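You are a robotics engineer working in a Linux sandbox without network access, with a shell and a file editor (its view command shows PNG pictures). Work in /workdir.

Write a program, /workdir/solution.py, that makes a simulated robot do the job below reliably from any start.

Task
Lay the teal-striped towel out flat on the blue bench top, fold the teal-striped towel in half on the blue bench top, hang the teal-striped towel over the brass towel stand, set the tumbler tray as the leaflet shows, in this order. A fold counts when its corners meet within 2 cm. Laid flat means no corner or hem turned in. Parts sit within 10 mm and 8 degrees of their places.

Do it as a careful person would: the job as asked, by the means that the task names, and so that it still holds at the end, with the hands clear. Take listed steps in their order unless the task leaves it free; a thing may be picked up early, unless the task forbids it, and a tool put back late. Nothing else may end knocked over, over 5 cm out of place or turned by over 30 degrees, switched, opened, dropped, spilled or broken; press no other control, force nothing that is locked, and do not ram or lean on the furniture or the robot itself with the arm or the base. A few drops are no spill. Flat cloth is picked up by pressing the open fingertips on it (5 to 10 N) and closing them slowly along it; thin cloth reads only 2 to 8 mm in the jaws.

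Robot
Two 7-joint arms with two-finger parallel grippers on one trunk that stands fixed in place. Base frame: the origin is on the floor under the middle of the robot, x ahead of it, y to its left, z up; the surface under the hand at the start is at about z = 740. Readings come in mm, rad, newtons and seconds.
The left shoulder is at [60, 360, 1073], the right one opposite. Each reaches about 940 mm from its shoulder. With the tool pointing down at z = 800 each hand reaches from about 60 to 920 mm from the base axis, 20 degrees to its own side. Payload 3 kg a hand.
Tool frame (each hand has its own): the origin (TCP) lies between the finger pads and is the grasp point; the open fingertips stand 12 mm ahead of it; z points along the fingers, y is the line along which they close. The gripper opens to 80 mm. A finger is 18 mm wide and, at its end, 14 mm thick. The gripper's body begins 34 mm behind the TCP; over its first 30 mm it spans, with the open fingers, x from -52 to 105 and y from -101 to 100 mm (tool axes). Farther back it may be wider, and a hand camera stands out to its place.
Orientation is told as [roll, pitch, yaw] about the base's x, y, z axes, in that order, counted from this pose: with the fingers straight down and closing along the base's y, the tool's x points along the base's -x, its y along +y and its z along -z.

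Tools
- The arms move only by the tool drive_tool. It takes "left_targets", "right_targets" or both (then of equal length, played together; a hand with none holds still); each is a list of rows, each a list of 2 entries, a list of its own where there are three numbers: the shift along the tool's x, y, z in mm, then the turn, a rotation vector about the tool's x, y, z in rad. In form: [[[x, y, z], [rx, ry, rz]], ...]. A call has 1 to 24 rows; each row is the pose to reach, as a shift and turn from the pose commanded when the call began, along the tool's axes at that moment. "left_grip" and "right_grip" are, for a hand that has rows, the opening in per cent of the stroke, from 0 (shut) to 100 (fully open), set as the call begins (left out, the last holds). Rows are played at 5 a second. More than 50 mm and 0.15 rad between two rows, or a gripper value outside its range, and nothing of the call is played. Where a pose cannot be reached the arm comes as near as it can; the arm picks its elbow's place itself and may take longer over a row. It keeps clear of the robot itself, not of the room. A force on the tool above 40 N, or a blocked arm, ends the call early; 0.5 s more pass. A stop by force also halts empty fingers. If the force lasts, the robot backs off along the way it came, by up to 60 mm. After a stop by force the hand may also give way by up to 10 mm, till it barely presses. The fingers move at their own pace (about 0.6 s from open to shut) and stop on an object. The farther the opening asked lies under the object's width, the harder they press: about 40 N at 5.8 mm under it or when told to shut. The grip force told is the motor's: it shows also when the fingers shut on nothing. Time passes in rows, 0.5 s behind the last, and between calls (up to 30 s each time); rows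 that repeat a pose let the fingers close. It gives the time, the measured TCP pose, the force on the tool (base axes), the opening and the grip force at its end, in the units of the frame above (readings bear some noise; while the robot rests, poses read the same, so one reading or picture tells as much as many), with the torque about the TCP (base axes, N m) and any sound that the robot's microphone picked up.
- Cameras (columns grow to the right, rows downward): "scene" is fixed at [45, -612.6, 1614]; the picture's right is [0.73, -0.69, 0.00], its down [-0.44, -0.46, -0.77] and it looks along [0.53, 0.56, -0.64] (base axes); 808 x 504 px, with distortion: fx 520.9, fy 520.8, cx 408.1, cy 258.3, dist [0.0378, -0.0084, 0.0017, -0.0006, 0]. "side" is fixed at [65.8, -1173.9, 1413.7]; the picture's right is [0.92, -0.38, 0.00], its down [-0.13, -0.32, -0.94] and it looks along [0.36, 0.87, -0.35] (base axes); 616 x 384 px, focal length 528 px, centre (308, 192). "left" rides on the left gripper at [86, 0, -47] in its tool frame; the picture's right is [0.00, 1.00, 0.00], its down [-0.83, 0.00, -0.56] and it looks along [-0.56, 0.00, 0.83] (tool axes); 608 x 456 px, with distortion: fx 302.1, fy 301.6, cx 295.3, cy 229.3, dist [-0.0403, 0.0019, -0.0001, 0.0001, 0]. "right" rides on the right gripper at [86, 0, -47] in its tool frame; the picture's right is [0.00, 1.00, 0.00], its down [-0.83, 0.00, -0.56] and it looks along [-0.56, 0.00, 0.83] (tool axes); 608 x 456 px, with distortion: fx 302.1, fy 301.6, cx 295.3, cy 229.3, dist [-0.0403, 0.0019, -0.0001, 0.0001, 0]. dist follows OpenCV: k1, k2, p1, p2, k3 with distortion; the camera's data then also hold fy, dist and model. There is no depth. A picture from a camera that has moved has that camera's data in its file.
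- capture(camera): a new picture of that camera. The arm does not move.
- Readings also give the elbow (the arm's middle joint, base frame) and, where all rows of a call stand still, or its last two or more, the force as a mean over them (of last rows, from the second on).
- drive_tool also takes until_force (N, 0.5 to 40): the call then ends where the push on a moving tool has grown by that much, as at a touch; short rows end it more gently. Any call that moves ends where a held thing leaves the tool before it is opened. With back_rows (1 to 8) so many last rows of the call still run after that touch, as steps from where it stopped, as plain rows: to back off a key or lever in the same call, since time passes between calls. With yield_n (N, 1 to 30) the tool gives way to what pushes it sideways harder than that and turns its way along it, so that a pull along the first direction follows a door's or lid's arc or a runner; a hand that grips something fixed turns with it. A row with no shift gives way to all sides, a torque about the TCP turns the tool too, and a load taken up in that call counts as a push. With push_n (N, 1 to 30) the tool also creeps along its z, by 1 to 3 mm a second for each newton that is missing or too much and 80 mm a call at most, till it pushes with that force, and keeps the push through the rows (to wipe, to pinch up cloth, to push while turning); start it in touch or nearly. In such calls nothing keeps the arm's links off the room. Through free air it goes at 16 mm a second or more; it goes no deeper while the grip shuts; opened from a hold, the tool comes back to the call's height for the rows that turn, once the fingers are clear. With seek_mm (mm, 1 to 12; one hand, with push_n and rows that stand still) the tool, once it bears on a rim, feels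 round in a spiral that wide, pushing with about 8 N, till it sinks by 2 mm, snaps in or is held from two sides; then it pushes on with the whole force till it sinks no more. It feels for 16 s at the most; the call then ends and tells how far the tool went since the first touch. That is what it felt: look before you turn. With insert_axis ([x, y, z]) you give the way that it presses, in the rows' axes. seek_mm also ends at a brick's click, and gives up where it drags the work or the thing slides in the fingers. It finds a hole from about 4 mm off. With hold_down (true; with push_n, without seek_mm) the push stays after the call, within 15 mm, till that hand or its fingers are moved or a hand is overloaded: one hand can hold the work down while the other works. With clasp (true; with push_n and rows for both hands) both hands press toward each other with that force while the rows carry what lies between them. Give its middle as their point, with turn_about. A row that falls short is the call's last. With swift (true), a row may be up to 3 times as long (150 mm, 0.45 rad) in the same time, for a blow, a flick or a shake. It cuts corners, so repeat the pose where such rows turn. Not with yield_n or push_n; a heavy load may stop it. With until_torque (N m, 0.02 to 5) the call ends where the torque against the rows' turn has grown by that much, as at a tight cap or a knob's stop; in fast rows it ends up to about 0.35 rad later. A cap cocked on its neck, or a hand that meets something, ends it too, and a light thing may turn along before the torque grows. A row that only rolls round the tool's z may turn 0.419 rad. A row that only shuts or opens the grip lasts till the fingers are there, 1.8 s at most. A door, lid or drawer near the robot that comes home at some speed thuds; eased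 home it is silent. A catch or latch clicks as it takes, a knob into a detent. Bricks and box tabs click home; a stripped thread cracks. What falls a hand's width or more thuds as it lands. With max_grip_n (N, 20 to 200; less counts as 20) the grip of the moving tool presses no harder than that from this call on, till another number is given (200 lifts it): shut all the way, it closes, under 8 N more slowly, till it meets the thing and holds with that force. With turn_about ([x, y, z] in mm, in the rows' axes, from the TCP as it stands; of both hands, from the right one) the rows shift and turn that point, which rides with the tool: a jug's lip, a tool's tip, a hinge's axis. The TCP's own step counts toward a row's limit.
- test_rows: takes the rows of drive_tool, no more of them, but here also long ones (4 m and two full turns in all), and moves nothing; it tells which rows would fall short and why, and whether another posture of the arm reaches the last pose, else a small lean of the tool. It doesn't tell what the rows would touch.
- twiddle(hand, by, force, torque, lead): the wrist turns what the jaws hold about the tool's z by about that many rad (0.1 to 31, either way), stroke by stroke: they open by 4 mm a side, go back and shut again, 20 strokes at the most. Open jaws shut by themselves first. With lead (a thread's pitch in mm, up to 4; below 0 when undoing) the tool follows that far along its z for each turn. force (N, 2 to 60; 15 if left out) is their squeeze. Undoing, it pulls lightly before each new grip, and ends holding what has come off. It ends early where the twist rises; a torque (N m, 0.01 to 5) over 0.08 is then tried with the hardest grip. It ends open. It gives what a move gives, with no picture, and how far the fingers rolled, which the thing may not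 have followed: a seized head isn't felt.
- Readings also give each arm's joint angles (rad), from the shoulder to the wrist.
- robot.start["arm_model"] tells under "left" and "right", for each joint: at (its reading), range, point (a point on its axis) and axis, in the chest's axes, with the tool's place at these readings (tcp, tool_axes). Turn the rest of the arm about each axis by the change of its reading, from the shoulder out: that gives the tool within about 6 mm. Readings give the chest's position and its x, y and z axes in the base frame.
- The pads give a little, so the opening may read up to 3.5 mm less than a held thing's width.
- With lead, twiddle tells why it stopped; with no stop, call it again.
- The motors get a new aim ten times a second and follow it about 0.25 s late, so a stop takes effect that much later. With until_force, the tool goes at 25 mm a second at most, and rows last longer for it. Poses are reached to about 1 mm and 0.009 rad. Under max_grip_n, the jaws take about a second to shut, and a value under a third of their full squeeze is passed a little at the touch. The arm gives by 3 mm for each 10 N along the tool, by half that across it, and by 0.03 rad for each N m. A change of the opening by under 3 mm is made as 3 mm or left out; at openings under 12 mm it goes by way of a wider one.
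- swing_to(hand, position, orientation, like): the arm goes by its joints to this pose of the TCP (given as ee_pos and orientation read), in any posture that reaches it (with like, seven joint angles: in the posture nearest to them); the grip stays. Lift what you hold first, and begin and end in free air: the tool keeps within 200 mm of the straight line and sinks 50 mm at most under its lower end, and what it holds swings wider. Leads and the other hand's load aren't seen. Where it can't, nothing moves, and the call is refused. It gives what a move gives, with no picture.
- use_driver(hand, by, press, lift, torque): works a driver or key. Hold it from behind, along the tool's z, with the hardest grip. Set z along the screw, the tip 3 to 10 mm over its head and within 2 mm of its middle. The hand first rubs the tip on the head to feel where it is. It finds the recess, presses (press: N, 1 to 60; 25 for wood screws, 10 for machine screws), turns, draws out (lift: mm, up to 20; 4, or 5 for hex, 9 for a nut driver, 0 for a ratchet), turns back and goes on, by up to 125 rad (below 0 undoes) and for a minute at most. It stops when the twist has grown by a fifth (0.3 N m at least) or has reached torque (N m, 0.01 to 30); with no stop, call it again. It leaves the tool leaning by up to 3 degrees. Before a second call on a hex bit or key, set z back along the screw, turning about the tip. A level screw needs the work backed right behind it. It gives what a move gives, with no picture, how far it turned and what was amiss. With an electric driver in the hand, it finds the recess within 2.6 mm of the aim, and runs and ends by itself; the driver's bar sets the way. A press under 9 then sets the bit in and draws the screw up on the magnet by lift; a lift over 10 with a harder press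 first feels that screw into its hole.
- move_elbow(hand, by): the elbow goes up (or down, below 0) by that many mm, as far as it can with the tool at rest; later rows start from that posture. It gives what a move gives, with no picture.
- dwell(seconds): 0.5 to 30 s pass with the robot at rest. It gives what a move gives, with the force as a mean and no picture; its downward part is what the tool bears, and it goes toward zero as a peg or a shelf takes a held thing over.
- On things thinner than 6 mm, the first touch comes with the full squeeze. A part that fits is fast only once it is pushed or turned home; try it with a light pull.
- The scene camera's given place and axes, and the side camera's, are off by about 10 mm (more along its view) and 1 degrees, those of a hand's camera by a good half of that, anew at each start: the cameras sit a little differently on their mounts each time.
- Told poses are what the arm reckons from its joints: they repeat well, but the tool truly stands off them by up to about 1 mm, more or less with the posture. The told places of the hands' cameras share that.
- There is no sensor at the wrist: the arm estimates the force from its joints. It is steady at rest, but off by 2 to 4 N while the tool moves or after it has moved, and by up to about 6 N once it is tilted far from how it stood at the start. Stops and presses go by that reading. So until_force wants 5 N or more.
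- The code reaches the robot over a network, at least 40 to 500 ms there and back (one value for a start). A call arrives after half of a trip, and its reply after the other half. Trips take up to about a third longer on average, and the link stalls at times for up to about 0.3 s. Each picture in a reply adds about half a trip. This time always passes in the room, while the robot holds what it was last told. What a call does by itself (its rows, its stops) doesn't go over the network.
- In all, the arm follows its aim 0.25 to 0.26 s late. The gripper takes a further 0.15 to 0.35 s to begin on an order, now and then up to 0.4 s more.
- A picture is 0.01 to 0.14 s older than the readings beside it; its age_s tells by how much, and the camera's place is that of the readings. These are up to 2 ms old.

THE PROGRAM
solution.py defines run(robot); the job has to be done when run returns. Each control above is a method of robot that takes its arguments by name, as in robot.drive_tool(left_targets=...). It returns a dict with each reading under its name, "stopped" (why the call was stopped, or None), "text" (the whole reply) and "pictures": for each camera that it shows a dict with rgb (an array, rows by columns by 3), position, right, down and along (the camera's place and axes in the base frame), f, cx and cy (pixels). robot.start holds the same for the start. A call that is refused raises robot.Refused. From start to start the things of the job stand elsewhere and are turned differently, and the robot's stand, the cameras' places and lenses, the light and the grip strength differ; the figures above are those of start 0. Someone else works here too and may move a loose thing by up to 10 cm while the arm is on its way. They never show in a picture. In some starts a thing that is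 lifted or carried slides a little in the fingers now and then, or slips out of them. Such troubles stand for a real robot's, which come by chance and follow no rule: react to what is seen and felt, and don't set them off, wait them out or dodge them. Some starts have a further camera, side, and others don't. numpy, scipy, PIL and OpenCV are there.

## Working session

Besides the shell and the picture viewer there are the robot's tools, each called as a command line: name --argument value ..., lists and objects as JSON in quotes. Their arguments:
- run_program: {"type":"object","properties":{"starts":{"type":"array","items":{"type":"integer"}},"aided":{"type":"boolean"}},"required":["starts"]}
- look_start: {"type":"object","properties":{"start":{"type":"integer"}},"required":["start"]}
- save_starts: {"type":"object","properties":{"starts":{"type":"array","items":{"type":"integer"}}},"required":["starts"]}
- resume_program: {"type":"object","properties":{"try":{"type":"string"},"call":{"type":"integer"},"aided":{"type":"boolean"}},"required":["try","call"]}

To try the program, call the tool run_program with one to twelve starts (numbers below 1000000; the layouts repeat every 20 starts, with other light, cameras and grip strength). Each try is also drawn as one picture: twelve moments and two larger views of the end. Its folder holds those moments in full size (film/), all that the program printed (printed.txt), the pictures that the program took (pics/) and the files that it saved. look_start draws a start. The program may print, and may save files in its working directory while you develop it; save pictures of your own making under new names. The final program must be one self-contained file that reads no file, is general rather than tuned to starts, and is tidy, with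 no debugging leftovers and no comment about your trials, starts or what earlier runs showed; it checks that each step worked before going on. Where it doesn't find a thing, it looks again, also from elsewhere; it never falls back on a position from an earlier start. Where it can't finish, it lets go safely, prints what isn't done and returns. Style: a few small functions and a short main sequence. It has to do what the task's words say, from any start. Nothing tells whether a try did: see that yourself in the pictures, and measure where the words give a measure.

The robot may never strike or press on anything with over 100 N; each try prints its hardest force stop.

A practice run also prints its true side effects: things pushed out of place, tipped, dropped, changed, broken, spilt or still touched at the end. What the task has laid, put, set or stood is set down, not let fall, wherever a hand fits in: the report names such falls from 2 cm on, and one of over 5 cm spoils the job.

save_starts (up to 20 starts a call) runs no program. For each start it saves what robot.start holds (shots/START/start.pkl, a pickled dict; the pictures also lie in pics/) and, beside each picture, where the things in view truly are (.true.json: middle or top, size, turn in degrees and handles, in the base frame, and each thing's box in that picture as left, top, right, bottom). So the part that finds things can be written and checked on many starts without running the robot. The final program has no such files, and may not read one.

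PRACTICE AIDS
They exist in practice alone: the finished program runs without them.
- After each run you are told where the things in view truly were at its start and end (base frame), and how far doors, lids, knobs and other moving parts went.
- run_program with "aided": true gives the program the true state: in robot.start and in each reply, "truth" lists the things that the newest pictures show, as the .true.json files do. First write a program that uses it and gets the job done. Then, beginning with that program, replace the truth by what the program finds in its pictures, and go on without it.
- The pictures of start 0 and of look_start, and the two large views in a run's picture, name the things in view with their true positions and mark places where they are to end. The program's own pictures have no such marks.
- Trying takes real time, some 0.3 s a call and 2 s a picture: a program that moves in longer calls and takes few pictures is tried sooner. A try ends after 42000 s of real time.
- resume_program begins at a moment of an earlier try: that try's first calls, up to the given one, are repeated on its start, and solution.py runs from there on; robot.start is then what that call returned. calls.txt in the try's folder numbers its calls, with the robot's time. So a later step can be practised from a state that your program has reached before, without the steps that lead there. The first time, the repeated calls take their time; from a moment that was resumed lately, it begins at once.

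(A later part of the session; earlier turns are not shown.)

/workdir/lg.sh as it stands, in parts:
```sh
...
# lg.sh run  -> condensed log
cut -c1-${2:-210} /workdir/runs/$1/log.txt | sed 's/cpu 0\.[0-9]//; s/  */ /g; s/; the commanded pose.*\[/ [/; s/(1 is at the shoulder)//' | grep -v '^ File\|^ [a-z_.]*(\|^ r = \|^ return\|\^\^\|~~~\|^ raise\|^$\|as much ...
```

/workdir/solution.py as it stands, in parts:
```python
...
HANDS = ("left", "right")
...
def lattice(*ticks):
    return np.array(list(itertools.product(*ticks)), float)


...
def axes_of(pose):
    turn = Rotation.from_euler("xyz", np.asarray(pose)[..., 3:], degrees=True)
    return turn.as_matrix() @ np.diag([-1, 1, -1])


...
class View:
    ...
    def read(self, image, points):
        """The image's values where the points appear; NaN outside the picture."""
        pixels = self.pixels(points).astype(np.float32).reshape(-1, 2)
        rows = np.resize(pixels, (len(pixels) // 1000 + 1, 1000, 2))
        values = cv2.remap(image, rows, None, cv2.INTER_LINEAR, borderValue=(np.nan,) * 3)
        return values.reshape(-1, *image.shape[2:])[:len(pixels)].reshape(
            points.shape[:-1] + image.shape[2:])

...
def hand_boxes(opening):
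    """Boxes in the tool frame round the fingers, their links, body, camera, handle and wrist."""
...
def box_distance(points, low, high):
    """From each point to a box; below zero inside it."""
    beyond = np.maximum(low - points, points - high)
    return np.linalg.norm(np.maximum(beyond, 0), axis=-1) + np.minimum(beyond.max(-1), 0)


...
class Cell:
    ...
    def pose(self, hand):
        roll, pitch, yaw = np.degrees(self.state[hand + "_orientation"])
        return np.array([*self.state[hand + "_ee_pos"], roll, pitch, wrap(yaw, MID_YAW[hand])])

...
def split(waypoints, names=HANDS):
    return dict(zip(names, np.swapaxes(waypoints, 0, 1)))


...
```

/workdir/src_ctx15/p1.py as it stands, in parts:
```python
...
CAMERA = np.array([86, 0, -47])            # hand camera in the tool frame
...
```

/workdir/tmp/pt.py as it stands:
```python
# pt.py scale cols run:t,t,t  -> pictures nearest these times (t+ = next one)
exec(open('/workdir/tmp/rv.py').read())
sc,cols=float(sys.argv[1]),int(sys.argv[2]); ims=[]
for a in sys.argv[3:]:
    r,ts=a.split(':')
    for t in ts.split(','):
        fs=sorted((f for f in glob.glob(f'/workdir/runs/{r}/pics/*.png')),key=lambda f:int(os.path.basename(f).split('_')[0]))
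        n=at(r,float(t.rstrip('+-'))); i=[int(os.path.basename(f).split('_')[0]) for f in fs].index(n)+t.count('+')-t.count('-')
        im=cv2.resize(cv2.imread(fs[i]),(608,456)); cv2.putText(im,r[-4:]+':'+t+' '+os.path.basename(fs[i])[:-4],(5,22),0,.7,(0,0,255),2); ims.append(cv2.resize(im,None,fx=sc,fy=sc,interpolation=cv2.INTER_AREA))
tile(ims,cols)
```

View /workdir/tmp/s.png

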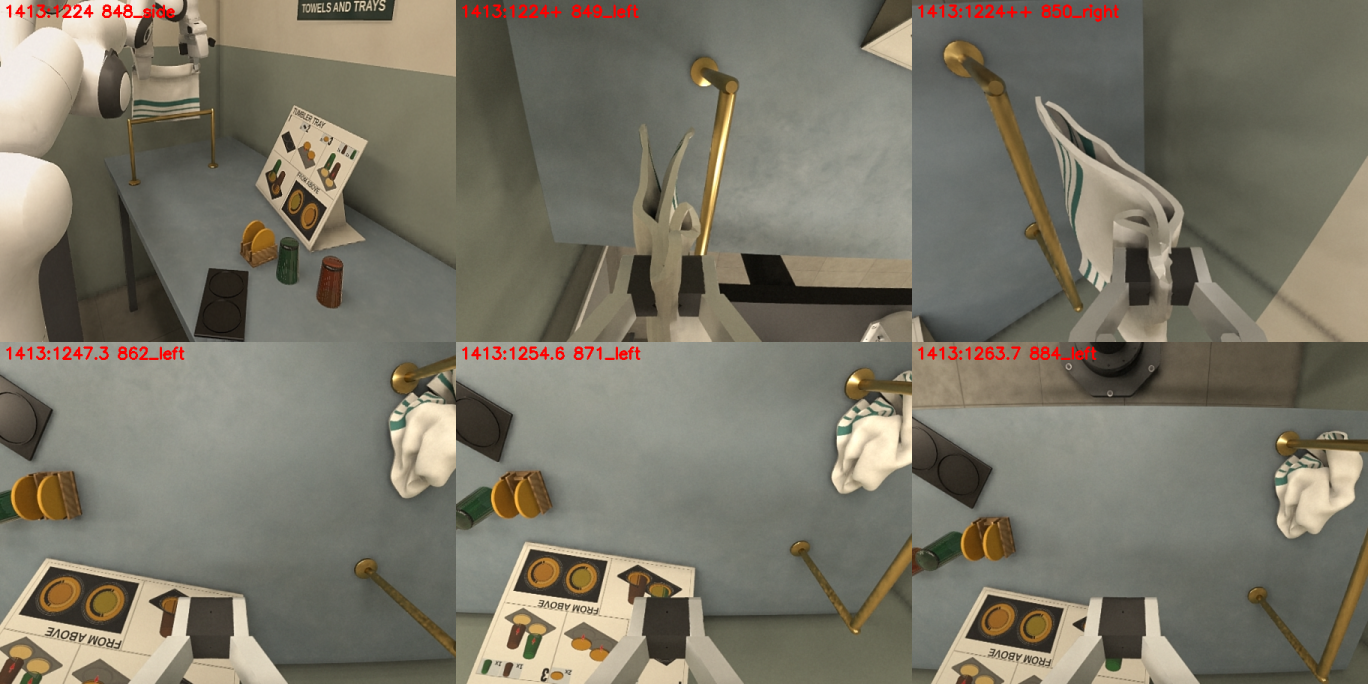

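```bash
cd /workdir && sed -n 1000,1254p solution.py
```

```text
def bench_room(cell, places, without=()):
    """How far the flat towel, at each place, keeps from the things on the bench and from its edge."""
    points = cell.obstacles(without)
    offsets = points[None, points[:, 2] < BENCH + 45, :2] - places[:, None, :2]
    local = np.stack([(offsets * unit(places[:, 2] + turn).T[:, None]).sum(-1) for turn in (0, 90)], -1)
    to_edge = put(outline(*HALF_TOWEL, 0, 2), places)[..., 0].min(1) - cell.front
    return np.minimum(box_distance(local, -HALF_TOWEL, HALF_TOWEL).min(1), to_edge)


def lay_path(cell, place, gap=434):
    """The left hand leans away from the rail, the right one from its own shoulder, as far as needed."""
    left, right = both(place, LAY[-1][0], 0, gap)[:, :2]
    left_pitch = np.interp(cell.places["stand"][1] - left[1], [75, 92, 112, 132], [45, 35, 20, 0])
    right_pitch = np.interp(apart(right, SHOULDER["right"]), [250, 320], [30, 0])
    return [both(place, along, z, gap, (lean, left_pitch), (-lean, right_pitch)) for along, z, lean in LAY]


def sweep_path(poses):
    left, right = poses
    return [np.array([shifted(left, dx, -dy, dz), shifted(right, dx, dy, dz)]) for dx, dy, dz in SWEEP]


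def plan_flat(cell, lift):
    """The place to lay the towel, between the stand and the other things. After a lift by its
    diagonal, the end next to the stand must leave room for a hand."""
    def path(place):
        poses = lay_path(cell, place)
        away = [shifted(poses[-1], -22, 0, dz) for dz in (0, 35)]
        return poses + (sweep_path(poses[-1]) if lift == "edge" else away)
    beside = cell.places["stand"][1] - TOWEL_LENGTH / 2
    places = lattice(cell.front + np.arange(170, 275, 10), beside - np.arange(50, 150, 5), [0])
    cramp = np.linalg.norm(places[:, :2] - [130, 220] - SHOULDER["right"][:2], axis=1)
    merit = (0.5 * np.minimum(bench_room(cell, places), 25) + np.minimum(bench_room(cell, places, ["tray"]), 15)
             + 0.2 * np.minimum(cramp, 290) - 0.05 * places[:, 0] - 0.05 * abs(places[:, 1] - beside + 90)
             - (lift == "diagonal") * 5 * np.maximum(places[:, 1] - beside + 85, 0))
    return choose(places[np.argsort(-merit)], lambda place: path_room(cell, path(place)),
                  lambda place: cell.reaches(split(path(place))), "lay the towel out", enough=8)


def bare_right_corner(cell, spot):
    """The grasp at the towel's right corner, which is drawn out if pleats lie on it."""
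    for tries_left in (2, 1, 0):
        view = peek(cell, "right", spot)
        place, fit = find_corner(view, tip_model, NEAR_RIGHT, spot[:2] + [0, 140], 160)
        if fit < 0.5:
            raise Setback("the towel's second corner does not show")
        tip = put(patch(-1, [18], [1]), place)[0, :2]
        spot = np.maximum(tip + 45 * unit(place[2] + 90), [cell.front + 12, -np.inf])
        if not tries_left or score([view], [stripe_cue(-1, (20, 28, 36, 44))], place) > 0.25:
            return Grasp(tip_model(-1), place, 0)
        slide(cell, "right", [(tip, spot)], 0, turns=place[2] - MID_YAW["right"] + np.array([-90, -65, 90, 0]))


def take_near_edge(cell, view, middle):
    """Pinch the left corner and draw it aside, out of the right hand's way; pinch the right corner."""
    left, right = (find_corner(view, tip_model, corner, middle) for corner in (NEAR_LEFT, NEAR_RIGHT))
    if left.score < 0.5:
        raise Setback("no corner of the towel shows")
    pinch_loose(cell, "left", Grasp(tip_model(1), left.place, 0))
    y = cell.places["stand"][1] - 145
    distinct = right.score > 0.6 and apart(right.place, left.place) > 60
    other = right.place if distinct else np.array([cell.front + 100, y - 300])
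    x = max(left.place[0], 340, other[0] + np.sqrt(max(250 ** 2 - (y - other[1]) ** 2, 0)))
    cell.move({"left": [backed_off(cell.pose("left"), 40), hand_pose([x, y], BENCH + 90, -90)]}, step=25)
    pinch(cell, "right", bare_right_corner(cell, other))


def spread(cell, place):
    """Lift the towel by the two ends in the hands, stretch it and lay it down at a place."""
    clear = np.array([backed_off(pose, 60) for pose in cell.poses()])
    aside = min(cell.places["stand"][1] - 150 - clear[0, 1], 0)
    high = np.array([hand_pose([np.clip(x, 380, 680), y + aside], max(z, BENCH + 280), yaw)
                     for x, y, z, _, _, yaw in clear])
    past_rail = clear + (high - clear) * [0.4, 0.8, 0.4, 0.4, 0.4, 0]
    carry(cell, [clear, past_rail, high, both(place, 100, BENCH + 380, np.clip(held(cell)[1], 250, 390))])
    taut = carry(cell, [both(place, 100, BENCH + 380, 442)], step=5, until_force=10)
    if held(cell)[1] < 340:
        raise Setback("the hands hold too short a piece of the towel")
    path = lay_path(cell, place, held(cell)[1] - 10 * taut - 4)
    carry(cell, path[:1], hold=2)
    carry(cell, path[1:], step=20)


def sweep_off(cell):
    """Let go of an edge that was pinched from its far side, and would stay turned in."""
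    poses = cell.poses()
    *brush, up = sweep_path(poses)
    cell.move(split([poses]), max(map(cell.width, HANDS)) + 12, hold=2)
    cell.pinching.clear()
    cell.move(split(brush), step=6)
    cell.move(split([up]), 44)


def end_grasp(place, turn=0):
    return Grasp(end_model(), place, turn, 44)


def take_any_end(cell, view):
    """Pinch whatever sticks out of the heap; tells with which hand."""
    for place, fit in search([view], end_model(), bench_spots(cell)[::3], range(0, 360, 20), 4):
        hand = "left" if place[1] > 60 else "right"
        if fit > 0.5:
            with suppress(Setback):
                cell.park(OTHER[hand])
                pinch(cell, hand, end_grasp(place, wrap(place[2], MID_YAW[hand], 180) - place[2]))
                return hand
    raise Setback("no end of the towel could be taken")


def take_lowest_corner(cell, hand):
    """Trail the towel from the other hand, and pinch the corner that hung lowest."""
    trail(cell, OTHER[hand])
    guess = np.array([*(cell.towel[:2] + [0, 110 * SIDE[hand]]), -90 * SIDE[hand]])
    place, fit = locate([peek(cell, hand, guess)], end_model(), guess, 150, 60)
    if fit < 0.5:
        raise Setback("the towel's end does not show")
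    pinch_loose(cell, hand, end_grasp(place))


def take_diagonal(cell, view):
    """Get two opposite corners of any heap into the hands. Spread by them, the towel bares a long edge."""
    hand = take_any_end(cell, view)
    take_lowest_corner(cell, OTHER[hand])
    put_down(cell, [hand])
    take_lowest_corner(cell, hand)


def stripe_shown(view, place, side):
    """How many pixels show of the broad stripe that begins near a corner."""
    parts = cv2.connectedComponents((view.maps["teal"] > 0.5).astype(np.uint8))[1]
    pixels = view.pixels(put(patch(side, range(56, 84, 3)), place))
    columns, rows = np.clip(pixels, 0, np.flip(parts.shape) - 1).astype(int).T
    return max((np.sum(parts == part) for part in set(parts[rows, columns]) - {0}), default=0)


def follow_edge(view, place, side):
    """Trace the shade along the long edge that begins at a corner. Gives the share of the edge
    that shows, and roughly the place of the corner at its other end."""
    along, across = np.arange(80, EDGE_GAP, 3), np.arange(-60, 160, 1.5)
    points = put(patch(side, along, across), place).reshape(len(along), -1, 3)
    light = np.nan_to_num(view.read(view.logs(), points)[..., 2])
    steps = ramp(np.roll(light, -3, 1) - light, 0.015, 0.06) * np.roll(shown([view], "cloth", points), -4, 1)
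    sums = np.where(abs(across) < 9, 0, -np.inf)
    for row in steps:
        sums = np.maximum(sums, maximum_filter1d(sums, 3) - 0.15) + row
    bend = side * bearing([EDGE_GAP, across[sums.argmax()]])
    end = place[:2] + (EDGE_GAP - 10) * unit(place[2] + bend)
    return sums.max() / len(along), np.array([*end, place[2] + 1.5 * bend + 180])


def find_long_edge(cell, view):
    """The left and right grasp at a long edge with an open corner, if there is one. The more
    shows of the edge and of its corners' broad stripes, the less lies on top of it."""
    edges, least = [], 0.88 if cell.lifts[-2:] == 2 * ["edge"] else 0.5
    for side, ahead in itertools.product((1, -1), (-90, 90)):
        yaws = ahead + np.arange(-54, 55, 6)
        for place, fit in search([view], corner_model(side, 2.2), bench_spots(cell), yaws, 2):
            share, guess = follow_edge(view, place, side)
            corner = locate([view], corner_model(-side, 2.2), guess, 50, 36)
            end = locate([view], end_model(), guess, 70, 48)
            square = corner.score > 0.7
            if share > least and fit > 0.55 and (square or end.score > 0.55):
                second = Grasp(tip_model(-side), corner.place, 0) if square else end_grasp(end.place)
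                stripes = (fit * stripe_shown(view, place, side)
                           + square * corner.score * stripe_shown(view, corner.place, -side))
                doubt = 1 if square or side * ahead > 0 else 4     # on the robot's side it may be a mere crease
                grasps = [Grasp(tip_model(side), place, 0), second]
                edges.append((stripes * share ** 8 / doubt, grasps[::-np.sign(ahead)]))
    return max(edges, key=lambda edge: edge[0])[1] if edges else None


def untuck(cell, spots, index, size):
    """Stroke the towel inward beside a corner that is turned under, so that it rolls out, and back."""
    inward = unit(cell.towel[2] + bearing(-np.array(CORNERS[index])))
    tip = spots[index ^ 1] + spots[index ^ 2] - spots[index ^ 3] - INSET * np.sqrt(2) * inward
    starts = [tip + (1.5 * size + extra) * inward for extra in (38, 60, 90)]
    slide(cell, HANDS[index % 2], [(start, start + (2 * size + 25) * inward, start) for start in starts], 0)


def smooth(cell, hand, spot, pull):
    """Draw a corner outward until the ridge behind it is gone, pressing as near it as there is room."""
    shift, along = pull * (1 + 6 / np.linalg.norm(pull)), unit(bearing(pull))
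    shift[0] = max(shift[0], cell.front + 15 - spot[0])
    aside = unit(wrap(bearing(pull) + 90, bearing(cell.towel[:2] - spot), 180))
    starts = [spot + off * aside - back * along for off in (0, 25, 50, 80) for back in (0, 15, 30, 60)]
    slide(cell, hand, [(start, start + shift) for start in starts], 0)


def slide_clear(cell, place):
    """Draw the flat towel off what it lies on, as far as the stand allows; tells whether it did."""
    shifts = lattice(range(-20, 21, 5), range(0, 81, 5), [0])
    room = bench_room(cell, place + shifts)
    free = bench_room(cell, place + shifts, set(cell.bodies) - {"stand"}) > 6
    best = np.argmax(np.minimum(room, 6) - 0.05 * np.linalg.norm(shifts, axis=1) + 100 * free)
    needed = bench_room(cell, place[None])[0] < min(-4, room[best] - 12)
    if needed:
        spots = put([[0, along, 0] for along in (215, 190, 160)], place)[:, :2]
        slide(cell, "left", [(spot, spot + shifts[best, :2]) for spot in spots], 70)
    return needed


def touch_up(cell, spots, blunt):
    """Tells whether an outspread towel lies quite flat and free; if not, mends its worst flaw."""
    cell.towel = np.array([*spots.mean(0), bearing(np.array(CORNERS)[:, 1] @ spots) - 90])
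    short = np.linalg.norm(slack(spots), axis=2)
    pulls = slack(spots)[range(4), short.argmax(1)]
    overhang = cell.front + INSET - 2 - spots[:2, 0]
    if overhang.max() > 0:
        worst = overhang.argmax()
        return smooth(cell, HANDS[worst], spots[worst + 2], np.array([overhang[worst] + 12, 0]))
    worst = blunt.argmax()
    if blunt[worst] > BLUNT:
        return untuck(cell, spots, worst, max(blunt[worst], short[worst].max()))
    if short.max() < 10:
        return not slide_clear(cell, cell.towel)
    room = np.linalg.norm(cell.obstacles()[:, None, :2] - spots - pulls, axis=2).min(0)
    merit = short.sum(1) + np.minimum(room, 50) - [0, 0, 5, 5] - 1000 * (short.max(1) < 10)
    worst = merit.argmax()
    return smooth(cell, HANDS[worst % 2], spots[worst], pulls[worst])


def lay_anew(cell, view):
    """Lift the towel and lay it down: an untouched heap by its two near corners, any other by a
    long edge or, if none shows or that has not helped, by a diagonal."""
    untouched = not cell.lifts and cell.setbacks < 2
    edge = not untouched and cell.lifts[-5:] != 5 * ["edge"] and find_long_edge(cell, view)
    lift = "corners" if untouched else "edge" if edge else "diagonal"
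    place, cell.touch_ups = plan_flat(cell, lift), 0
    if untouched:
        take_near_edge(cell, view, cell.towel)
    cell.lifts.append(lift)
    if lift == "diagonal":
        take_diagonal(cell, view)
    for hand, grasp in zip(HANDS, edge or ()):
        pinch_loose(cell, hand, grasp)
    cell.towel = place
    spread(cell, place)
    return sweep_off(cell) if edge else release(cell, -unit(0))


def flat_step(cell):
    """Tells whether the towel lies flat; if not, does the next thing toward that."""
    view = overview(cell, cell.towel)
    places, fits = map(np.array, zip(*(find_corner(view, corner_model, corner, cell.towel) for corner in CORNERS)))
    short = np.linalg.norm(slack(places[:, :2]), axis=2)
    if fits.min() > 0.45 and short.max() < (90 if cell.touch_ups < 6 else 10):
        blunt = np.array([bluntness(view, place, side_of(corner)) for place, corner in zip(places, CORNERS)])
        edge_turned_under = max(short[0, 2], short[1, 3]) > 30 + 2 * blunt.max()
        corner_stays_under = blunt.max() > BLUNT and cell.touch_ups > 2
        if not (edge_turned_under or corner_stays_under):
            cell.touch_ups += 1
            with suppress(OutOfReach):
                return touch_up(cell, places[:, :2], blunt)
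    return lay_anew(cell, view)
```

```bash
cd /workdir && cp src_ctx15/p5.py src/p5.py && diff -r src src_ctx15 | grep -E '^(diff|Only)'; ls runs/*/log.txt | wc -l; grep -H "SETBACK.*hang_step" runs/*/log.txt | cut -c6-200 | sed 's/; the commanded pose is now the measured one//'; grep -H "ODD hang_step" runs/*/log.txt | cut -c6-220; grep -H -B1 -A3 "\[168.0\] SETBACK" runs/124_start1413/log.txt | cut -c1-420; sed -n '/^def overview/,/^def both/p' solution.py; sed -n '/^def bench_spots/,/^$/p;/^def free_middle/,/^$/p' solution.py
```

```text
diff -r src/t.py src_ctx15/t.py
353
033_start3/log.txt:[192.7] SETBACK there is no room to hang the towel hang_step>choose
043_start11/log.txt:[225.9] SETBACK there is no room to hang the towel hang_step>choose
043_start11/log.txt:[262.1] SETBACK there is no room to hang the towel hang_step>choose
043_start11/log.txt:[297.1] SETBACK there is no room to hang the towel hang_step>choose
049_start207/log.txt:[461.9] SETBACK the towel is not where it was seen hang_step>hem_corners>relocate
091_start853/log.txt:[217.2] SETBACK the towel is not where it was seen hang_step>upper_corners>hem_corners>relocate
091_start853/log.txt:[222.4] SETBACK the towel is not where it was seen hang_step>upper_corners>hem_corners>relocate
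105_start1103/log.txt:[257.6] SETBACK an arm did not reach its pose hang_step>carry>move
105_start1103/log.txt:[288.1] SETBACK the towel is not where it was seen hang_step>upper_corners>hem_corners>relocate
105_start1103/log.txt:[299.6] SETBACK the towel is not where it was seen hang_step>upper_corners>hem_corners>relocate
111_start1211/log.txt:[186.9] SETBACK there is no room to hang the towel hang_step>lift_to_rail
111_start1211/log.txt:[274.2] SETBACK the towel is not where it was seen hang_step>upper_corners>hem_corners>relocate
112_start1211/log.txt:[281.9] SETBACK a corner of the hem stays turned in hang_step>refold>fold_over>lay_lower_half
112_start1211/log.txt:[320.4] SETBACK the towel is not where it was seen hang_step>upper_corners>hem_corners>relocate
112_start1211/log.txt:[326.3] SETBACK the towel is not where it was seen hang_step>upper_corners>hem_corners>relocate
124_start1413/log.txt:[1223.8] SETBACK an arm did not reach its pose hang_step>carry>move
124_start1413/log.txt:[1247.2] SETBACK the towel is not where it was seen hang_step>upper_corners>hem_corners>relocate
124_start1413/log.txt:[1254.5] SETBACK the towel is not where it was seen hang_step>upper_corners>hem_corners>relocate
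111_start1200/log.txt:    [211.1] ODD hang_step>carry ['right hand out of reach, approached as far as the arm can: row 10 (row 10: the arm is stretched; short by 4.0 mm and 0.0 rad)']
124_start1413/log.txt:    [1221.0] ODD hang_step>carry ['right hand out of reach, approached as far as the arm can: row 10 (row 10: the arm is stretched; short by 5.0 mm and 0.0 rad)']
124_start1413/log.txt:    [1223.8] ODD hang_step>carry ['right hand out of reach, approached as far as the arm can: row 5 (row 5: the arm is stretched; short by 17.0 mm and 0.035 rad)']
runs/124_start1413/log.txt-    [168.0] posture driv right [357. 185. 848.] [ -3.  32. 142.] off 149 [1.9, 0.8, -0.8, 1.9, -0.1, 0.8, -1.2]
runs/124_start1413/log.txt:[168.0] SETBACK stopped in row 4 (right hand): the force on the tool passed its limit at 43 N (the readings are from after the stop) (ha flat_step>lay_anew>take_diagonal>take_lowest_corner>pinch_loose>pinch>go>move
runs/124_start1413/log.txt-[168.0] Traceback (most recent call last):
runs/124_start1413/log.txt-  File "solution.py", line 1729, in persist
runs/124_start1413/log.txt-    if step(cell, *args):
def overview(cell, xy, distance=470):
    """The left camera's view of a spot from above, with the right arm and the fingers out of its way."""
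    cell.park("right")
    ways = [[viewpoint(xy, distance - less, yaw, tilt, 10)]
            for less in (0, 60) for yaw in (0, -30) for tilt in np.roll((15, 22, 8), cell.setbacks)]
    cell.go("left", ways, 0, "look at the towel")
    cell.relax("left")
    view = cell.look("left")
    recheck(cell, view)
    return view


def peek(cell, hand, xy):
    """A hand camera's close view of a spot, from that hand's side."""
    ways = [[viewpoint(xy, distance, -SIDE[hand] * yaw, 24)] for distance in (300, 380) for yaw in (75, 45, 105, 15)]
    cell.go(hand, ways, 0, "look at the towel")
    return cell.look(hand)


# ------------------------------------------------------------ handling cloth

# A place of the towel to pinch: how it looks, the hand's yaw against the place's, the fingers'
# opening before the pinch, how far the hand moves along the place's x while they shut, and the
# least thickness that they must then hold.
Grasp = namedtuple("Grasp", "model place turn opening drag least", defaults=(36, 0, 2))
# One hand's way as it trails the towel toward its own side: y, height and the hand's pitch.
TRAIL = [(-130, 570, -45), (130, 320, -15), (160, 100, 0)]
SKIM = 1.8                                 # fingertips would jar on the bare bench, and stay this far over it


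def both(place, along, z, gap, left=(0, 0), right=(0, 0)):
def bench_spots(cell):
    """Spots of the bench that are not behind the leaflet."""
    spots = lattice(np.arange(cell.front, cell.front + 520, 4), np.arange(-720, 620, 4))
    leaflet = cell.places["leaflet"]
    depth, across = ((spots - leaflet[:2]) @ unit(leaflet[2] + turn) for turn in (0, 90))
    return spots[(depth < 0) | (abs(across) > 220)]

def free_middle(cell):
    """The middle of the free part of the bench, beside the stand."""
    return np.array([max(cell.front + 130, 380), cell.places["stand"][1] - 310, 0])
```

```bash
cd /workdir && python3 tmp/pt.py 0.75 3 124_start1413:168.1,168.1+,168.1++,168.1-,168.1--,168.1---; python3 - <<'E'
import json,numpy as np
np.set_printoptions(precision=0,suppress=True,linewidth=200)
for l in open('runs/124_start1413/joints.txt'):
    d=json.loads(l)
    if 145<d['t']<175: print(d['t'],d['n'][:5],d['where'][-40:],np.array(d['left'][1]),np.degrees(d['left'][2]),np.array(d['right'][1]),np.degrees(d['right'][2]),np.round(d['right'][0],1).tolist(),d['odd'])
E
```

```text
150.6 drive >take_lowest_corner>pinch_loose>pinch>go [495. 261. 841.] [ -0.   0. -90.] [360. 111. 846.] [  -0.   30. -152.] [0.5, 0.4, 0.4, 2.3, -1.6, 0.4, -1.3] []
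155.6 drive >take_lowest_corner>pinch_loose>pinch>go [495. 261. 841.] [ -0.   0. -90.] [384. 116. 852.] [   0.   20. -175.] [0.5, 0.4, 0.5, 2.2, -1.0, 0.6, -1.4] []
161.1 drive >take_lowest_corner>pinch_loose>pinch>go [495. 261. 841.] [ -0.   0. -90.] [344. 181. 845.] [  0.  30. 159.] [0.8, 0.6, 0.5, 1.9, -1.0, 1.0, -0.9] []
168.0 drive >take_lowest_corner>pinch_loose>pinch>go [506. 261. 843.] [ -2.   0. -90.] [357. 185. 848.] [ -3.  32. 142.] [1.9, 0.8, -0.8, 1.9, -0.1, 0.8, -1.2] []
171.2 dwell let_go [506. 260. 843.] [ -2.   0. -90.] [356. 185. 848.] [ -2.  32. 142.] [1.9, 0.8, -0.7, 1.9, -0.1, 0.8, -1.2] []
```

View /workdir/tmp/s.png

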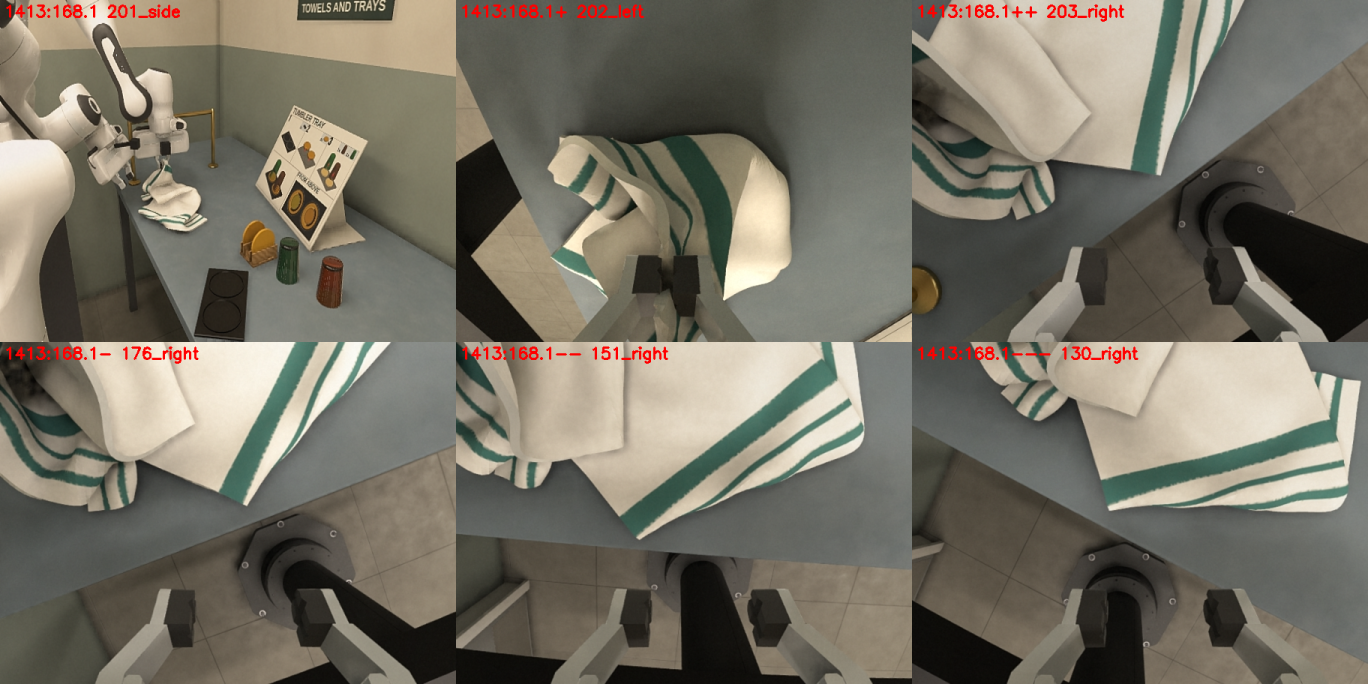

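```bash
cd /workdir && grep -H "passed its limit" runs/{09,1}*/log.txt | grep stop/sound | sed 's/the commanded pose.*//; s/(the readings are from after the stop)//' | cut -c6-230 | tail -30; sed -n '/^def hand_boxes/,/^def wrist_spots/p' solution.py; sed -n '/^# -.* the robot/,/^def hand_boxes/p' solution.py | tail -30; cat tmp/rv.py; cat tmp/arm2.py
```

```text
096_start1008/log.txt:    [245.0] stop/sound: stopped in row 1 (right hand): the force on the tool passed its limit at 40 N ; 
096_start1008/log.txt:    [246.2] stop/sound: stopped in row 3 (right hand): the force on the tool passed its limit at 49 N ; 
096_start1008/log.txt:    [247.2] stop/sound: stopped in row 2 (right hand): the force on the tool passed its limit at 162 N ; 
096_start1010/log.txt:    [300.0] stop/sound: stopped in row 11 (right hand): the force on the tool passed its limit at 40 N ; 
097_start1008/log.txt:    [245.3] stop/sound: stopped in row 1 (right hand): the force on the tool passed its limit at 110 N ; 
098_start1008/log.txt:    [276.7] stop/sound: stopped in row 2 (right hand): the force on the tool passed its limit at 46 N ; 
098_start1008/log.txt:    [289.2] stop/sound: stopped in row 1 (right hand): the force on the tool passed its limit at 44 N ; 
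098_start1008/log.txt:    [293.5] stop/sound: stopped in row 5 (right hand): the force on the tool passed its limit at 72 N ; 
098_start1008/log.txt:    [294.9] stop/sound: stopped in row 3 (right hand): the force on the tool passed its limit at 40 N ; 
098_start1008/log.txt:    [300.9] stop/sound: stopped in row 1 (right hand): the force on the tool passed its limit at 40 N ; 
098_start1008/log.txt:    [330.0] stop/sound: stopped in row 1 (right hand): the force on the tool passed its limit at 48 N ; 
098_start1008/log.txt:    [335.0] stop/sound: stopped in row 1 (right hand): the force on the tool passed its limit at 40 N ; 
098_start1008/log.txt:    [341.0] stop/sound: stopped in row 2 (right hand): the force on the tool passed its limit at 83 N ; 
098_start1008/log.txt:    [345.1] stop/sound: stopped in row 4 (right hand): the force on the tool passed its limit at 40 N ; 
098_start1008/log.txt:    [352.8] stop/sound: stopped in row 1 (right hand): the force on the tool passed its limit at 89 N ; 
099_start1008/log.txt:    [269.2] stop/sound: stopped in row 1 (right hand): the force on the tool passed its limit at 60 N ; 
099_start1008/log.txt:    [277.6] stop/sound: stopped in row 1 (right hand): the force on the tool passed its limit at 40 N ; 
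099_start1008/log.txt:    [349.8] stop/sound: stopped in row 1 (right hand): the force on the tool passed its limit at 49 N ; 
105_start1111/log.txt:    [273.4] stop/sound: stopped in row 13 (right hand): the force on the tool passed its limit at 49 N ; 
105_start1111/log.txt:    [274.6] stop/sound: stopped in row 2 (right hand): the force on the tool passed its limit at 54 N ; 
105_start1111/log.txt:    [276.0] stop/sound: stopped in row 2 (right hand): the force on the tool passed its limit at 40 N ; 
105_start1111/log.txt:    [293.3] stop/sound: stopped in row 13 (right hand): the force on the tool passed its limit at 40 N ; 
105_start1111/log.txt:    [294.5] stop/sound: stopped in row 2 (right hand): the force on the tool passed its limit at 40 N ; 
105_start1111/log.txt:    [295.7] stop/sound: stopped in row 2 (right hand): the force on the tool passed its limit at 47 N ; 
106_start1032/log.txt:    [226.8] stop/sound: stopped in row 1 (left hand): the force on the tool passed its limit at 40 N ; 
113_start1312/log.txt:    [157.1] stop/sound: stopped in row 1 (right hand): the force on the tool passed its limit at 40 N ; 
124_start1413/log.txt:    [168.0] stop/sound: stopped in row 4 (right hand): the force on the tool passed its limit at 43 N  (hand on the other arm); 
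def hand_boxes(opening):
    """Boxes in the tool frame round the fingers, their links, body, camera, handle and wrist."""
    half = opening / 2
    return np.array([[[-10, -half - 15, -10], [10, half + 15, 12]],
                     [[-12, -half - 35, -34], [12, half + 35, -10]],
                     [[-52, -101, -110], [35, 101, -34]],
                     [[35, -22, -72], [108, 22, -30]],
                     [[-92, -25, -150], [0, 25, -100]],
                     [[-60, -60, -270], [60, 60, -110]]])


PARKED = {hand: hand_pose([420, 450 * SIDE[hand]], BENCH + 380, MID_YAW[hand] / 2) for hand in HANDS}
EASY_POSTURE = [0, -0.3, 0, 2.2, 0, 1.4, 0]
LOAD = np.array([[-34, -34, -72], [34, 34, 22]])      # round a mat or glass in the fingers


def box_distance(points, low, high):
    """From each point to a box; below zero inside it."""
    beyond = np.maximum(low - points, points - high)
    return np.linalg.norm(np.maximum(beyond, 0), axis=-1) + np.minimum(beyond.max(-1), 0)


def wrist_spots(hand, poses):
# ------------------------------------------------------------------ the robot

def hand_boxes(opening):
# offline views of run pictures
import pickle,time,glob,json,sys
exec(''.join(open(f).read() for f in sorted(glob.glob('/workdir/src/p[1-9].py'))))
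np.set_printoptions(precision=1,suppress=True,linewidth=200)
sys.path.insert(0,'/workdir'); from lib0 import pic
NOM=np.array([[0,1,0],[-0.829,0,-0.559],[-0.559,0,0.829]]).T
def pose_of(p):
    R=np.column_stack([p[k] for k in('right','down','along')])@NOM.T
    return np.r_[p['position']-R@CAMERA,Rotation.from_matrix(R@np.diag([-1,1,-1])).as_euler('xyz',degrees=True)]
def st(run): return pickle.load(open(f'/workdir/runs/{run}/survey.pkl','rb'))
def view(run,n,opening=80,base=None):
    f=glob.glob(f'/workdir/runs/{run}/pics/{n:03d}_*t.png')[0]; h=f[:-4].split('_')[-1]; d=st(base or run); p=pic(f)
    return View(p,d['mounts'][h]).classify(d['tints'][h],pose_of(p),opening)
def ortho(v,c,hx=200,hy=300,res=1.0,z=CLOTH,name=None):
    xs=c[0]+np.arange(hx,-hx,-res); ys=c[1]+np.arange(hy,-hy,-res)
    P=lattice(xs,ys,[z]).reshape(len(xs),len(ys),3)
    im=np.nan_to_num(v.read(v.rgb.astype('f4') if name is None else v.maps[name]*255,P)).astype('u1')
    im=np.ascontiguousarray(im[...,::-1]) if name is None else cv2.cvtColor(im,cv2.COLOR_GRAY2BGR)
    def to(xy): return (int(round((ys[0]-xy[1])/res)),int(round((xs[0]-xy[0])/res)))
    return im,to
def tile(ims,cols,out='/workdir/tmp/s.png'):
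    ims=list(ims)
    while len(ims)%cols: ims.append(ims[0]*0)
    cv2.imwrite(out,np.vstack([np.hstack(ims[i:i+cols]) for i in range(0,len(ims),cols)]))
import re,os
def at(run,t):
    "picture number of the last capture at or before time t"
    ts=[float(l.split()[1]) for l in open(f'/workdir/runs/{run}/calls.txt') if 'capture' in l]
    ns=sorted(int(os.path.basename(f).split('_')[0]) for f in glob.glob(f'/workdir/runs/{run}/pics/*.png') if not os.path.basename(f).startswith('000'))
    assert len(ts)==len(ns),(run,len(ts),len(ns))
    return ns[int(np.argmin(abs(np.array(ts)-t)))]
def flats(pattern):
    for f in sorted(glob.glob(f'/workdir/runs/{pattern}/log.txt')):
        run=f.split('/')[-2]
        for l in open(f):
            m=re.match(r'\[ *([\d.]+)\] flat \[(.*?)\] \[(.*?)\] \[(.*?)\]',l)
            if m: yield run,float(m[1]),np.array(eval(m[2])),np.array(m[3].split(),float),np.array(m[4].split(),float).reshape(4,2)
exec(open('/workdir/tmp/arm.py').read())
out=[]; S={}
extra=[('107_start1201',0,'x','left',[-0.044, 0.344, 0.012, 2.585, -2.208, 0.18, -0.531],np.r_[424.5, 330.7, 764.4,np.degrees([-0.002, 0.349, -2.69])])]
for run,t,w,h,q,pose in itertools.chain(extra,rows(sys.argv[1])):
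    if run not in S: S[run]=np.concatenate([st(run)['bodies'][k] for k in ('stand','leaflet')])
    pts=S[run]
    tr=room(pts,*true_wrist(h,q))
    out.append((tr.min(),np.linalg.norm(pts-old(h,pose),axis=1).min()-85,np.array([room(pts,*x).min() for x in wrists(h,pose)]),tr,run[-4:],t,w[-40:],h,pose))
print('true'); 
for o in sorted(out,key=lambda o:o[0])[:25]: print('%.0f old %.0f'%o[:2],*o[2:])
print('model')
for o in sorted(out,key=lambda o:o[2].min())[:25]: print('%.0f old %.0f'%o[:2],*o[2:])
```

```bash
cd /workdir && grep -l "other arm)" runs/*/log.txt; cat > tmp/hh.py <<'E'
exec(open('/workdir/tmp/rv.py').read())
def hand_points(pose, opening):
    local = np.concatenate([lattice(*np.linspace(*box, 4).T) for box in hand_boxes(opening)])
    return pose[:3] + local @ axes_of(pose).T
def dist(a,b,oa=40,ob=10):
    B=hand_boxes(oa); return box_distance(((hand_points(b,ob)-a[:3])@axes_of(a))[:,None],B[:,0],B[:,1]).min()
best={}
for f in sorted(glob.glob(f'/workdir/runs/{sys.argv[1]}/joints.txt')):
    for l in open(f):
        d=json.loads(l); L,R=(np.r_[d[h][1],np.degrees(d[h][2])] for h in HANDS)
        if np.linalg.norm(L[:3]-R[:3])>420: continue
        w=d['where']; w=w.split('>')[0]+'..'+'>'.join(w.split('>')[-4:])
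        best.setdefault(w,[]).append((round(min(dist(L,R),dist(R,L))),round(max(dist(L,R),dist(R,L))),f.split('/')[-2][-4:],d['t']))
for w,v in sorted(best.items(),key=lambda kv:min(kv[1]))[:22]: print(w,len(v),sorted(v)[:3])
E
python3 tmp/hh.py '1*'; grep -n "clearance(" solution.py
```

```text
runs/124_start1413/log.txt
hang_step..hang_step>pinch>go 70 [(-32, -23, '1209', 184.8), (-22, -15, '1211', 215.7), (-21, -11, '1203', 351.7)]
let_go..let_go>open_and_rise 16 [(-32, -16, '1300', 190.2), (-12, 7, '1300', 186.8), (-10, -3, '1413', 180.7)]
let_go..let_go 8 [(-18, -4, '1413', 171.2), (-11, 8, '1300', 178.1), (41, 41, '1211', 191.9)]
flat_step..take_lowest_corner>pinch_loose>pinch>go 45 [(-18, -3, '1413', 168.0), (-2, -2, '1413', 155.6), (1, 6, '1413', 161.1)]
let_go..let_go>lay_down>put_down>release 13 [(-15, -12, '1300', 183.2), (-6, -6, '1300', 182.2), (1, 2, '1413', 177.6)]
let_go..let_go>open_and_rise>grip 15 [(-15, -12, '1300', 185.0), (-12, 7, '1300', 188.5), (-10, -3, '1413', 182.3)]
flat_step..flat_step>lay_anew>spread>carry 108 [(-12, 8, '1300', 174.2), (45, 51, '1206', 91.0), (51, 54, '1206', 96.0)]
let_go..let_go>lay_down>put_down 7 [(-11, -4, '1300', 180.5), (1, 3, '1413', 176.2), (41, 42, '1211', 193.1)]
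pinch..pinch>go 13 [(-7, -4, '1303', 188.6), (-7, -4, '1303', 188.6), (80, 81, '1303', 201.1)]
flat_step..flat_step>lay_anew>pinch_loose>slide 2 [(3, 21, '1219', 338.5), (25, 26, '1409', 118.7)]
hang_step..hang_step>pinch>close_on>touch_down 116 [(6, 7, '1209', 186.9), (8, 9, '1201', 238.5), (8, 9, '1207', 182.0)]
hang_step..hang_step>refold>pinch>go 1 [(6, 7, '1211', 232.3)]
pinch..pinch>close_on>touch_down 20 [(7, 7, '1303', 189.8), (8, 8, '1303', 189.8), (43, 43, '1303', 193.8)]
flat_step..lay_anew>pinch_loose>pinch>close_on 1 [(10, 22, '1300', 156.0)]
fold_step..fold_step>find_hem>overview>go 38 [(11, 11, '1310', 78.9), (25, 25, '1210', 97.2), (41, 41, '1306', 120.8)]
flat_step..pinch>close_on>touch_down>press 91 [(11, 13, '1300', 148.2), (14, 15, '1300', 166.4), (23, 23, '1403', 239.5)]
flat_step..pinch_loose>pinch>close_on>press 41 [(11, 13, '1300', 154.5), (14, 15, '1300', 172.7), (22, 22, '1403', 241.9)]
flat_step..pinch_loose>pinch>close_on>touch_down 79 [(12, 14, '1300', 147.0), (14, 15, '1300', 165.2), (14, 26, '1300', 143.5)]
hang_step..refold>pinch>close_on>touch_down 2 [(13, 14, '1211', 237.4), (19, 21, '1211', 233.5)]
hang_step..refold>pinch>close_on>press 1 [(13, 15, '1211', 241.2)]
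hang_step..pinch>close_on>touch_down>press 59 [(14, 14, '1211', 238.4), (26, 37, '1209', 191.9), (36, 36, '1229', 194.9)]
flat_step..touch_up>smooth>slide>go 25 [(16, 18, '1210', 80.1), (24, 25, '1225', 87.3), (25, 26, '1305', 81.7)]
536:    def clearance(self, hand, poses, opening, without=()):
594:        ends = max(self.clearance(hand, [start, goal], opening) - 2, -5)
595:        rooms = np.array([self.clearance(hand, between([start, *route], 25), opening) for route in routes])
639:                way = choose(ways, lambda way: self.clearance(hand, between(way, 25), opening, without),
797:    return min(cell.clearance(hand, paths[hand], opening, ["tray"]) for hand in HANDS)
1285:        return min(cell.clearance("left", [*left, left[-1] + GIVE_WAY], near.opening),
1286:                   cell.clearance("right", right, far.opening))
```

```bash
cd /workdir && python3 - <<'E'
s=open('tmp/hh.py').read()
s=s.replace("B=hand_boxes(oa); return box_distance(((hand_points(b,ob)-a[:3])@axes_of(a))[:,None],B[:,0],B[:,1]).min()","B=hand_boxes(oa); return box_distance((b[:3]+axes_of(b)@CAMERA-a[:3])@axes_of(a),B[:,0],B[:,1]).min()-30")
open('tmp/hh2.py','w').write(s)
s=open('tmp/hh.py').read()
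s=s.replace("for box in hand_boxes(opening)","for box in hand_boxes(opening)[:4]").replace("B=hand_boxes(oa);","B=hand_boxes(oa)[:4];")
open('tmp/hh3.py','w').write(s)
E
python3 tmp/hh2.py '1*' | head -12; echo; python3 tmp/hh3.py '1*' | head -14; python3 - <<'E'
exec(open('/workdir/tmp/rv.py').read())
L=np.array([506,261,843,-2,0,-90.]);R=np.array([357,185,848,-3,32,142.])
for a,b in ((L,R),(R,L)):
    B=hand_boxes(40)
    print(np.array([[box_distance(((b[:3]+lattice(*np.linspace(*bx,8).T)@axes_of(b).T)-a[:3])@axes_of(a),*A).min() for bx in B] for A in B]).round())
import json
for r,t in (('109_start1209',184.8),('111_start1209',184.8),('111_start1211',215.7)):
    for f in glob.glob(f'/workdir/runs/{r}/joints.txt'):
        for l in open(f):
            d=json.loads(l)
            if abs(d['t']-t)<4: print(r,d['t'],d['where'],*(np.r_[d[h][1],np.degrees(d[h][2])].round() for h in HANDS),d['odd'])
E
```

```text
flat_step..take_lowest_corner>pinch_loose>pinch>go 45 [(16, 97, '1413', 161.1), (24, 132, '1413', 155.6), (27, 92, '1413', 168.0)]
let_go..let_go 8 [(26, 91, '1413', 171.2), (200, 209, '1300', 178.1), (202, 208, '1211', 191.9)]
let_go..let_go>open_and_rise>grip 15 [(26, 92, '1413', 182.3), (43, 110, '1413', 179.2), (162, 196, '1300', 188.5)]
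let_go..let_go>open_and_rise 16 [(27, 92, '1413', 180.7), (38, 116, '1413', 184.0), (162, 197, '1300', 186.8)]
let_go..let_go>lay_down>put_down>release 13 [(43, 111, '1413', 177.6), (189, 221, '1300', 182.2), (202, 208, '1211', 194.7)]
let_go..let_go>lay_down>put_down 7 [(44, 111, '1413', 176.2), (187, 223, '1300', 180.5), (202, 208, '1211', 193.1)]
flat_step..overview>park>go>unwind 1 [(53, 127, '1413', 185.3)]
flat_step..touch_up>smooth>slide>go 25 [(56, 231, '1210', 80.1), (61, 247, '1225', 87.3), (62, 247, '1305', 81.7)]
hang_step..hang_step>pinch>go 70 [(72, 206, '1211', 215.7), (73, 164, '1209', 184.8), (95, 208, '1203', 351.7)]
flat_step..flat_step>touch_up>smooth>slide 25 [(73, 269, '1225', 97.4), (75, 276, '1305', 90.4), (76, 272, '1405', 87.0)]
hang_step..hang_step>pinch>close_on>touch_down 116 [(81, 217, '1209', 186.9), (105, 263, '1211', 216.9), (106, 250, '1209', 190.8)]
fold_step..fold_step>find_hem>overview>go 38 [(86, 151, '1310', 78.9), (96, 165, '1210', 97.2), (147, 177, '1205', 113.6)]

let_go..let_go 8 [(-18, -4, '1413', 171.2), (104, 107, '1300', 178.1), (111, 112, '1211', 191.9)]
flat_step..take_lowest_corner>pinch_loose>pinch>go 45 [(-18, -3, '1413', 168.0), (-2, -2, '1413', 155.6), (1, 6, '1413', 161.1)]
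let_go..let_go>open_and_rise 16 [(-10, -3, '1413', 180.7), (8, 9, '1413', 184.0), (70, 71, '1300', 190.2)]
let_go..let_go>open_and_rise>grip 15 [(-10, -3, '1413', 182.3), (1, 2, '1413', 179.2), (108, 108, '1300', 185.0)]
let_go..let_go>lay_down>put_down>release 13 [(1, 2, '1413', 177.6), (108, 108, '1300', 183.2), (112, 112, '1211', 194.7)]
let_go..let_go>lay_down>put_down 7 [(1, 3, '1413', 176.2), (110, 113, '1300', 180.5), (112, 112, '1211', 193.1)]
fold_step..fold_step>find_hem>overview>go 38 [(11, 11, '1310', 78.9), (25, 25, '1210', 97.2), (41, 41, '1306', 120.8)]
flat_step..overview>park>go>unwind 1 [(26, 27, '1413', 185.3)]
flat_step..pinch_loose>pinch>close_on>touch_down 79 [(30, 31, '1403', 234.2), (32, 32, '1403', 238.1), (66, 66, '1413', 240.7)]
flat_step..pinch_loose>pinch>close_on>press 41 [(31, 32, '1403', 241.9), (66, 66, '1413', 248.0), (66, 68, '1219', 231.8)]
flat_step..pinch>close_on>touch_down>press 91 [(32, 33, '1403', 239.5), (66, 66, '1413', 241.7), (68, 69, '1219', 229.9)]
flat_step..take_near_edge>bare_right_corner>slide>press 10 [(47, 48, '1306', 51.7), (53, 53, '1206', 55.3), (80, 80, '1207', 51.6)]
flat_step..lay_anew>take_near_edge>bare_right_corner>slide 10 [(48, 48, '1306', 53.0), (53, 53, '1206', 56.8), (78, 78, '1207', 53.7)]
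fold_step..fold_step>pinch>go 69 [(65, 68, '1300', 279.2), (74, 75, '1312', 350.8), (81, 82, '1211', 849.8)]
[[ 94.  83.  65. 115. 166. 150.]
 [ 77.  63.  34.  92. 138. 119.]
 [ 31.  19. -18.  29.  81.  32.]
 [135. 116.  72. 147. 172. 135.]
 [132. 118.  73.  59. 158. 102.]
 [115.  97.  48.  51. 125.  67.]]
[[ 94.  77.  31. 135. 132. 116.]
 [ 83.  63.  20. 116. 118.  97.]
 [ 65.  34. -10.  72.  73.  48.]
 [115.  92.  29. 147.  59.  51.]
 [166. 138.  81. 172. 158. 125.]
 [150. 119.  32. 135. 102.  67.]]
111_start1209 184.8 hang_step>pinch>go [ 403.  188. 1047.    0.    9.    0.] [508.  66. 856.  -0.  10. 104.] []
111_start1209 186.9 hang_step>pinch>close_on>touch_down [ 403.  188. 1047.    0.    9.    0.] [499.  60. 795.   0.  10. 110.] []
111_start1211 215.7 hang_step>pinch>go [ 428.  166. 1088.    0.   16.    0.] [477.  30. 857.   0.  -0.  83.] []
111_start1211 216.9 hang_step>pinch>close_on>touch_down [ 428.  166. 1088.    0.   16.    0.] [476.  26. 794.  -0.   0.  85.] []
```

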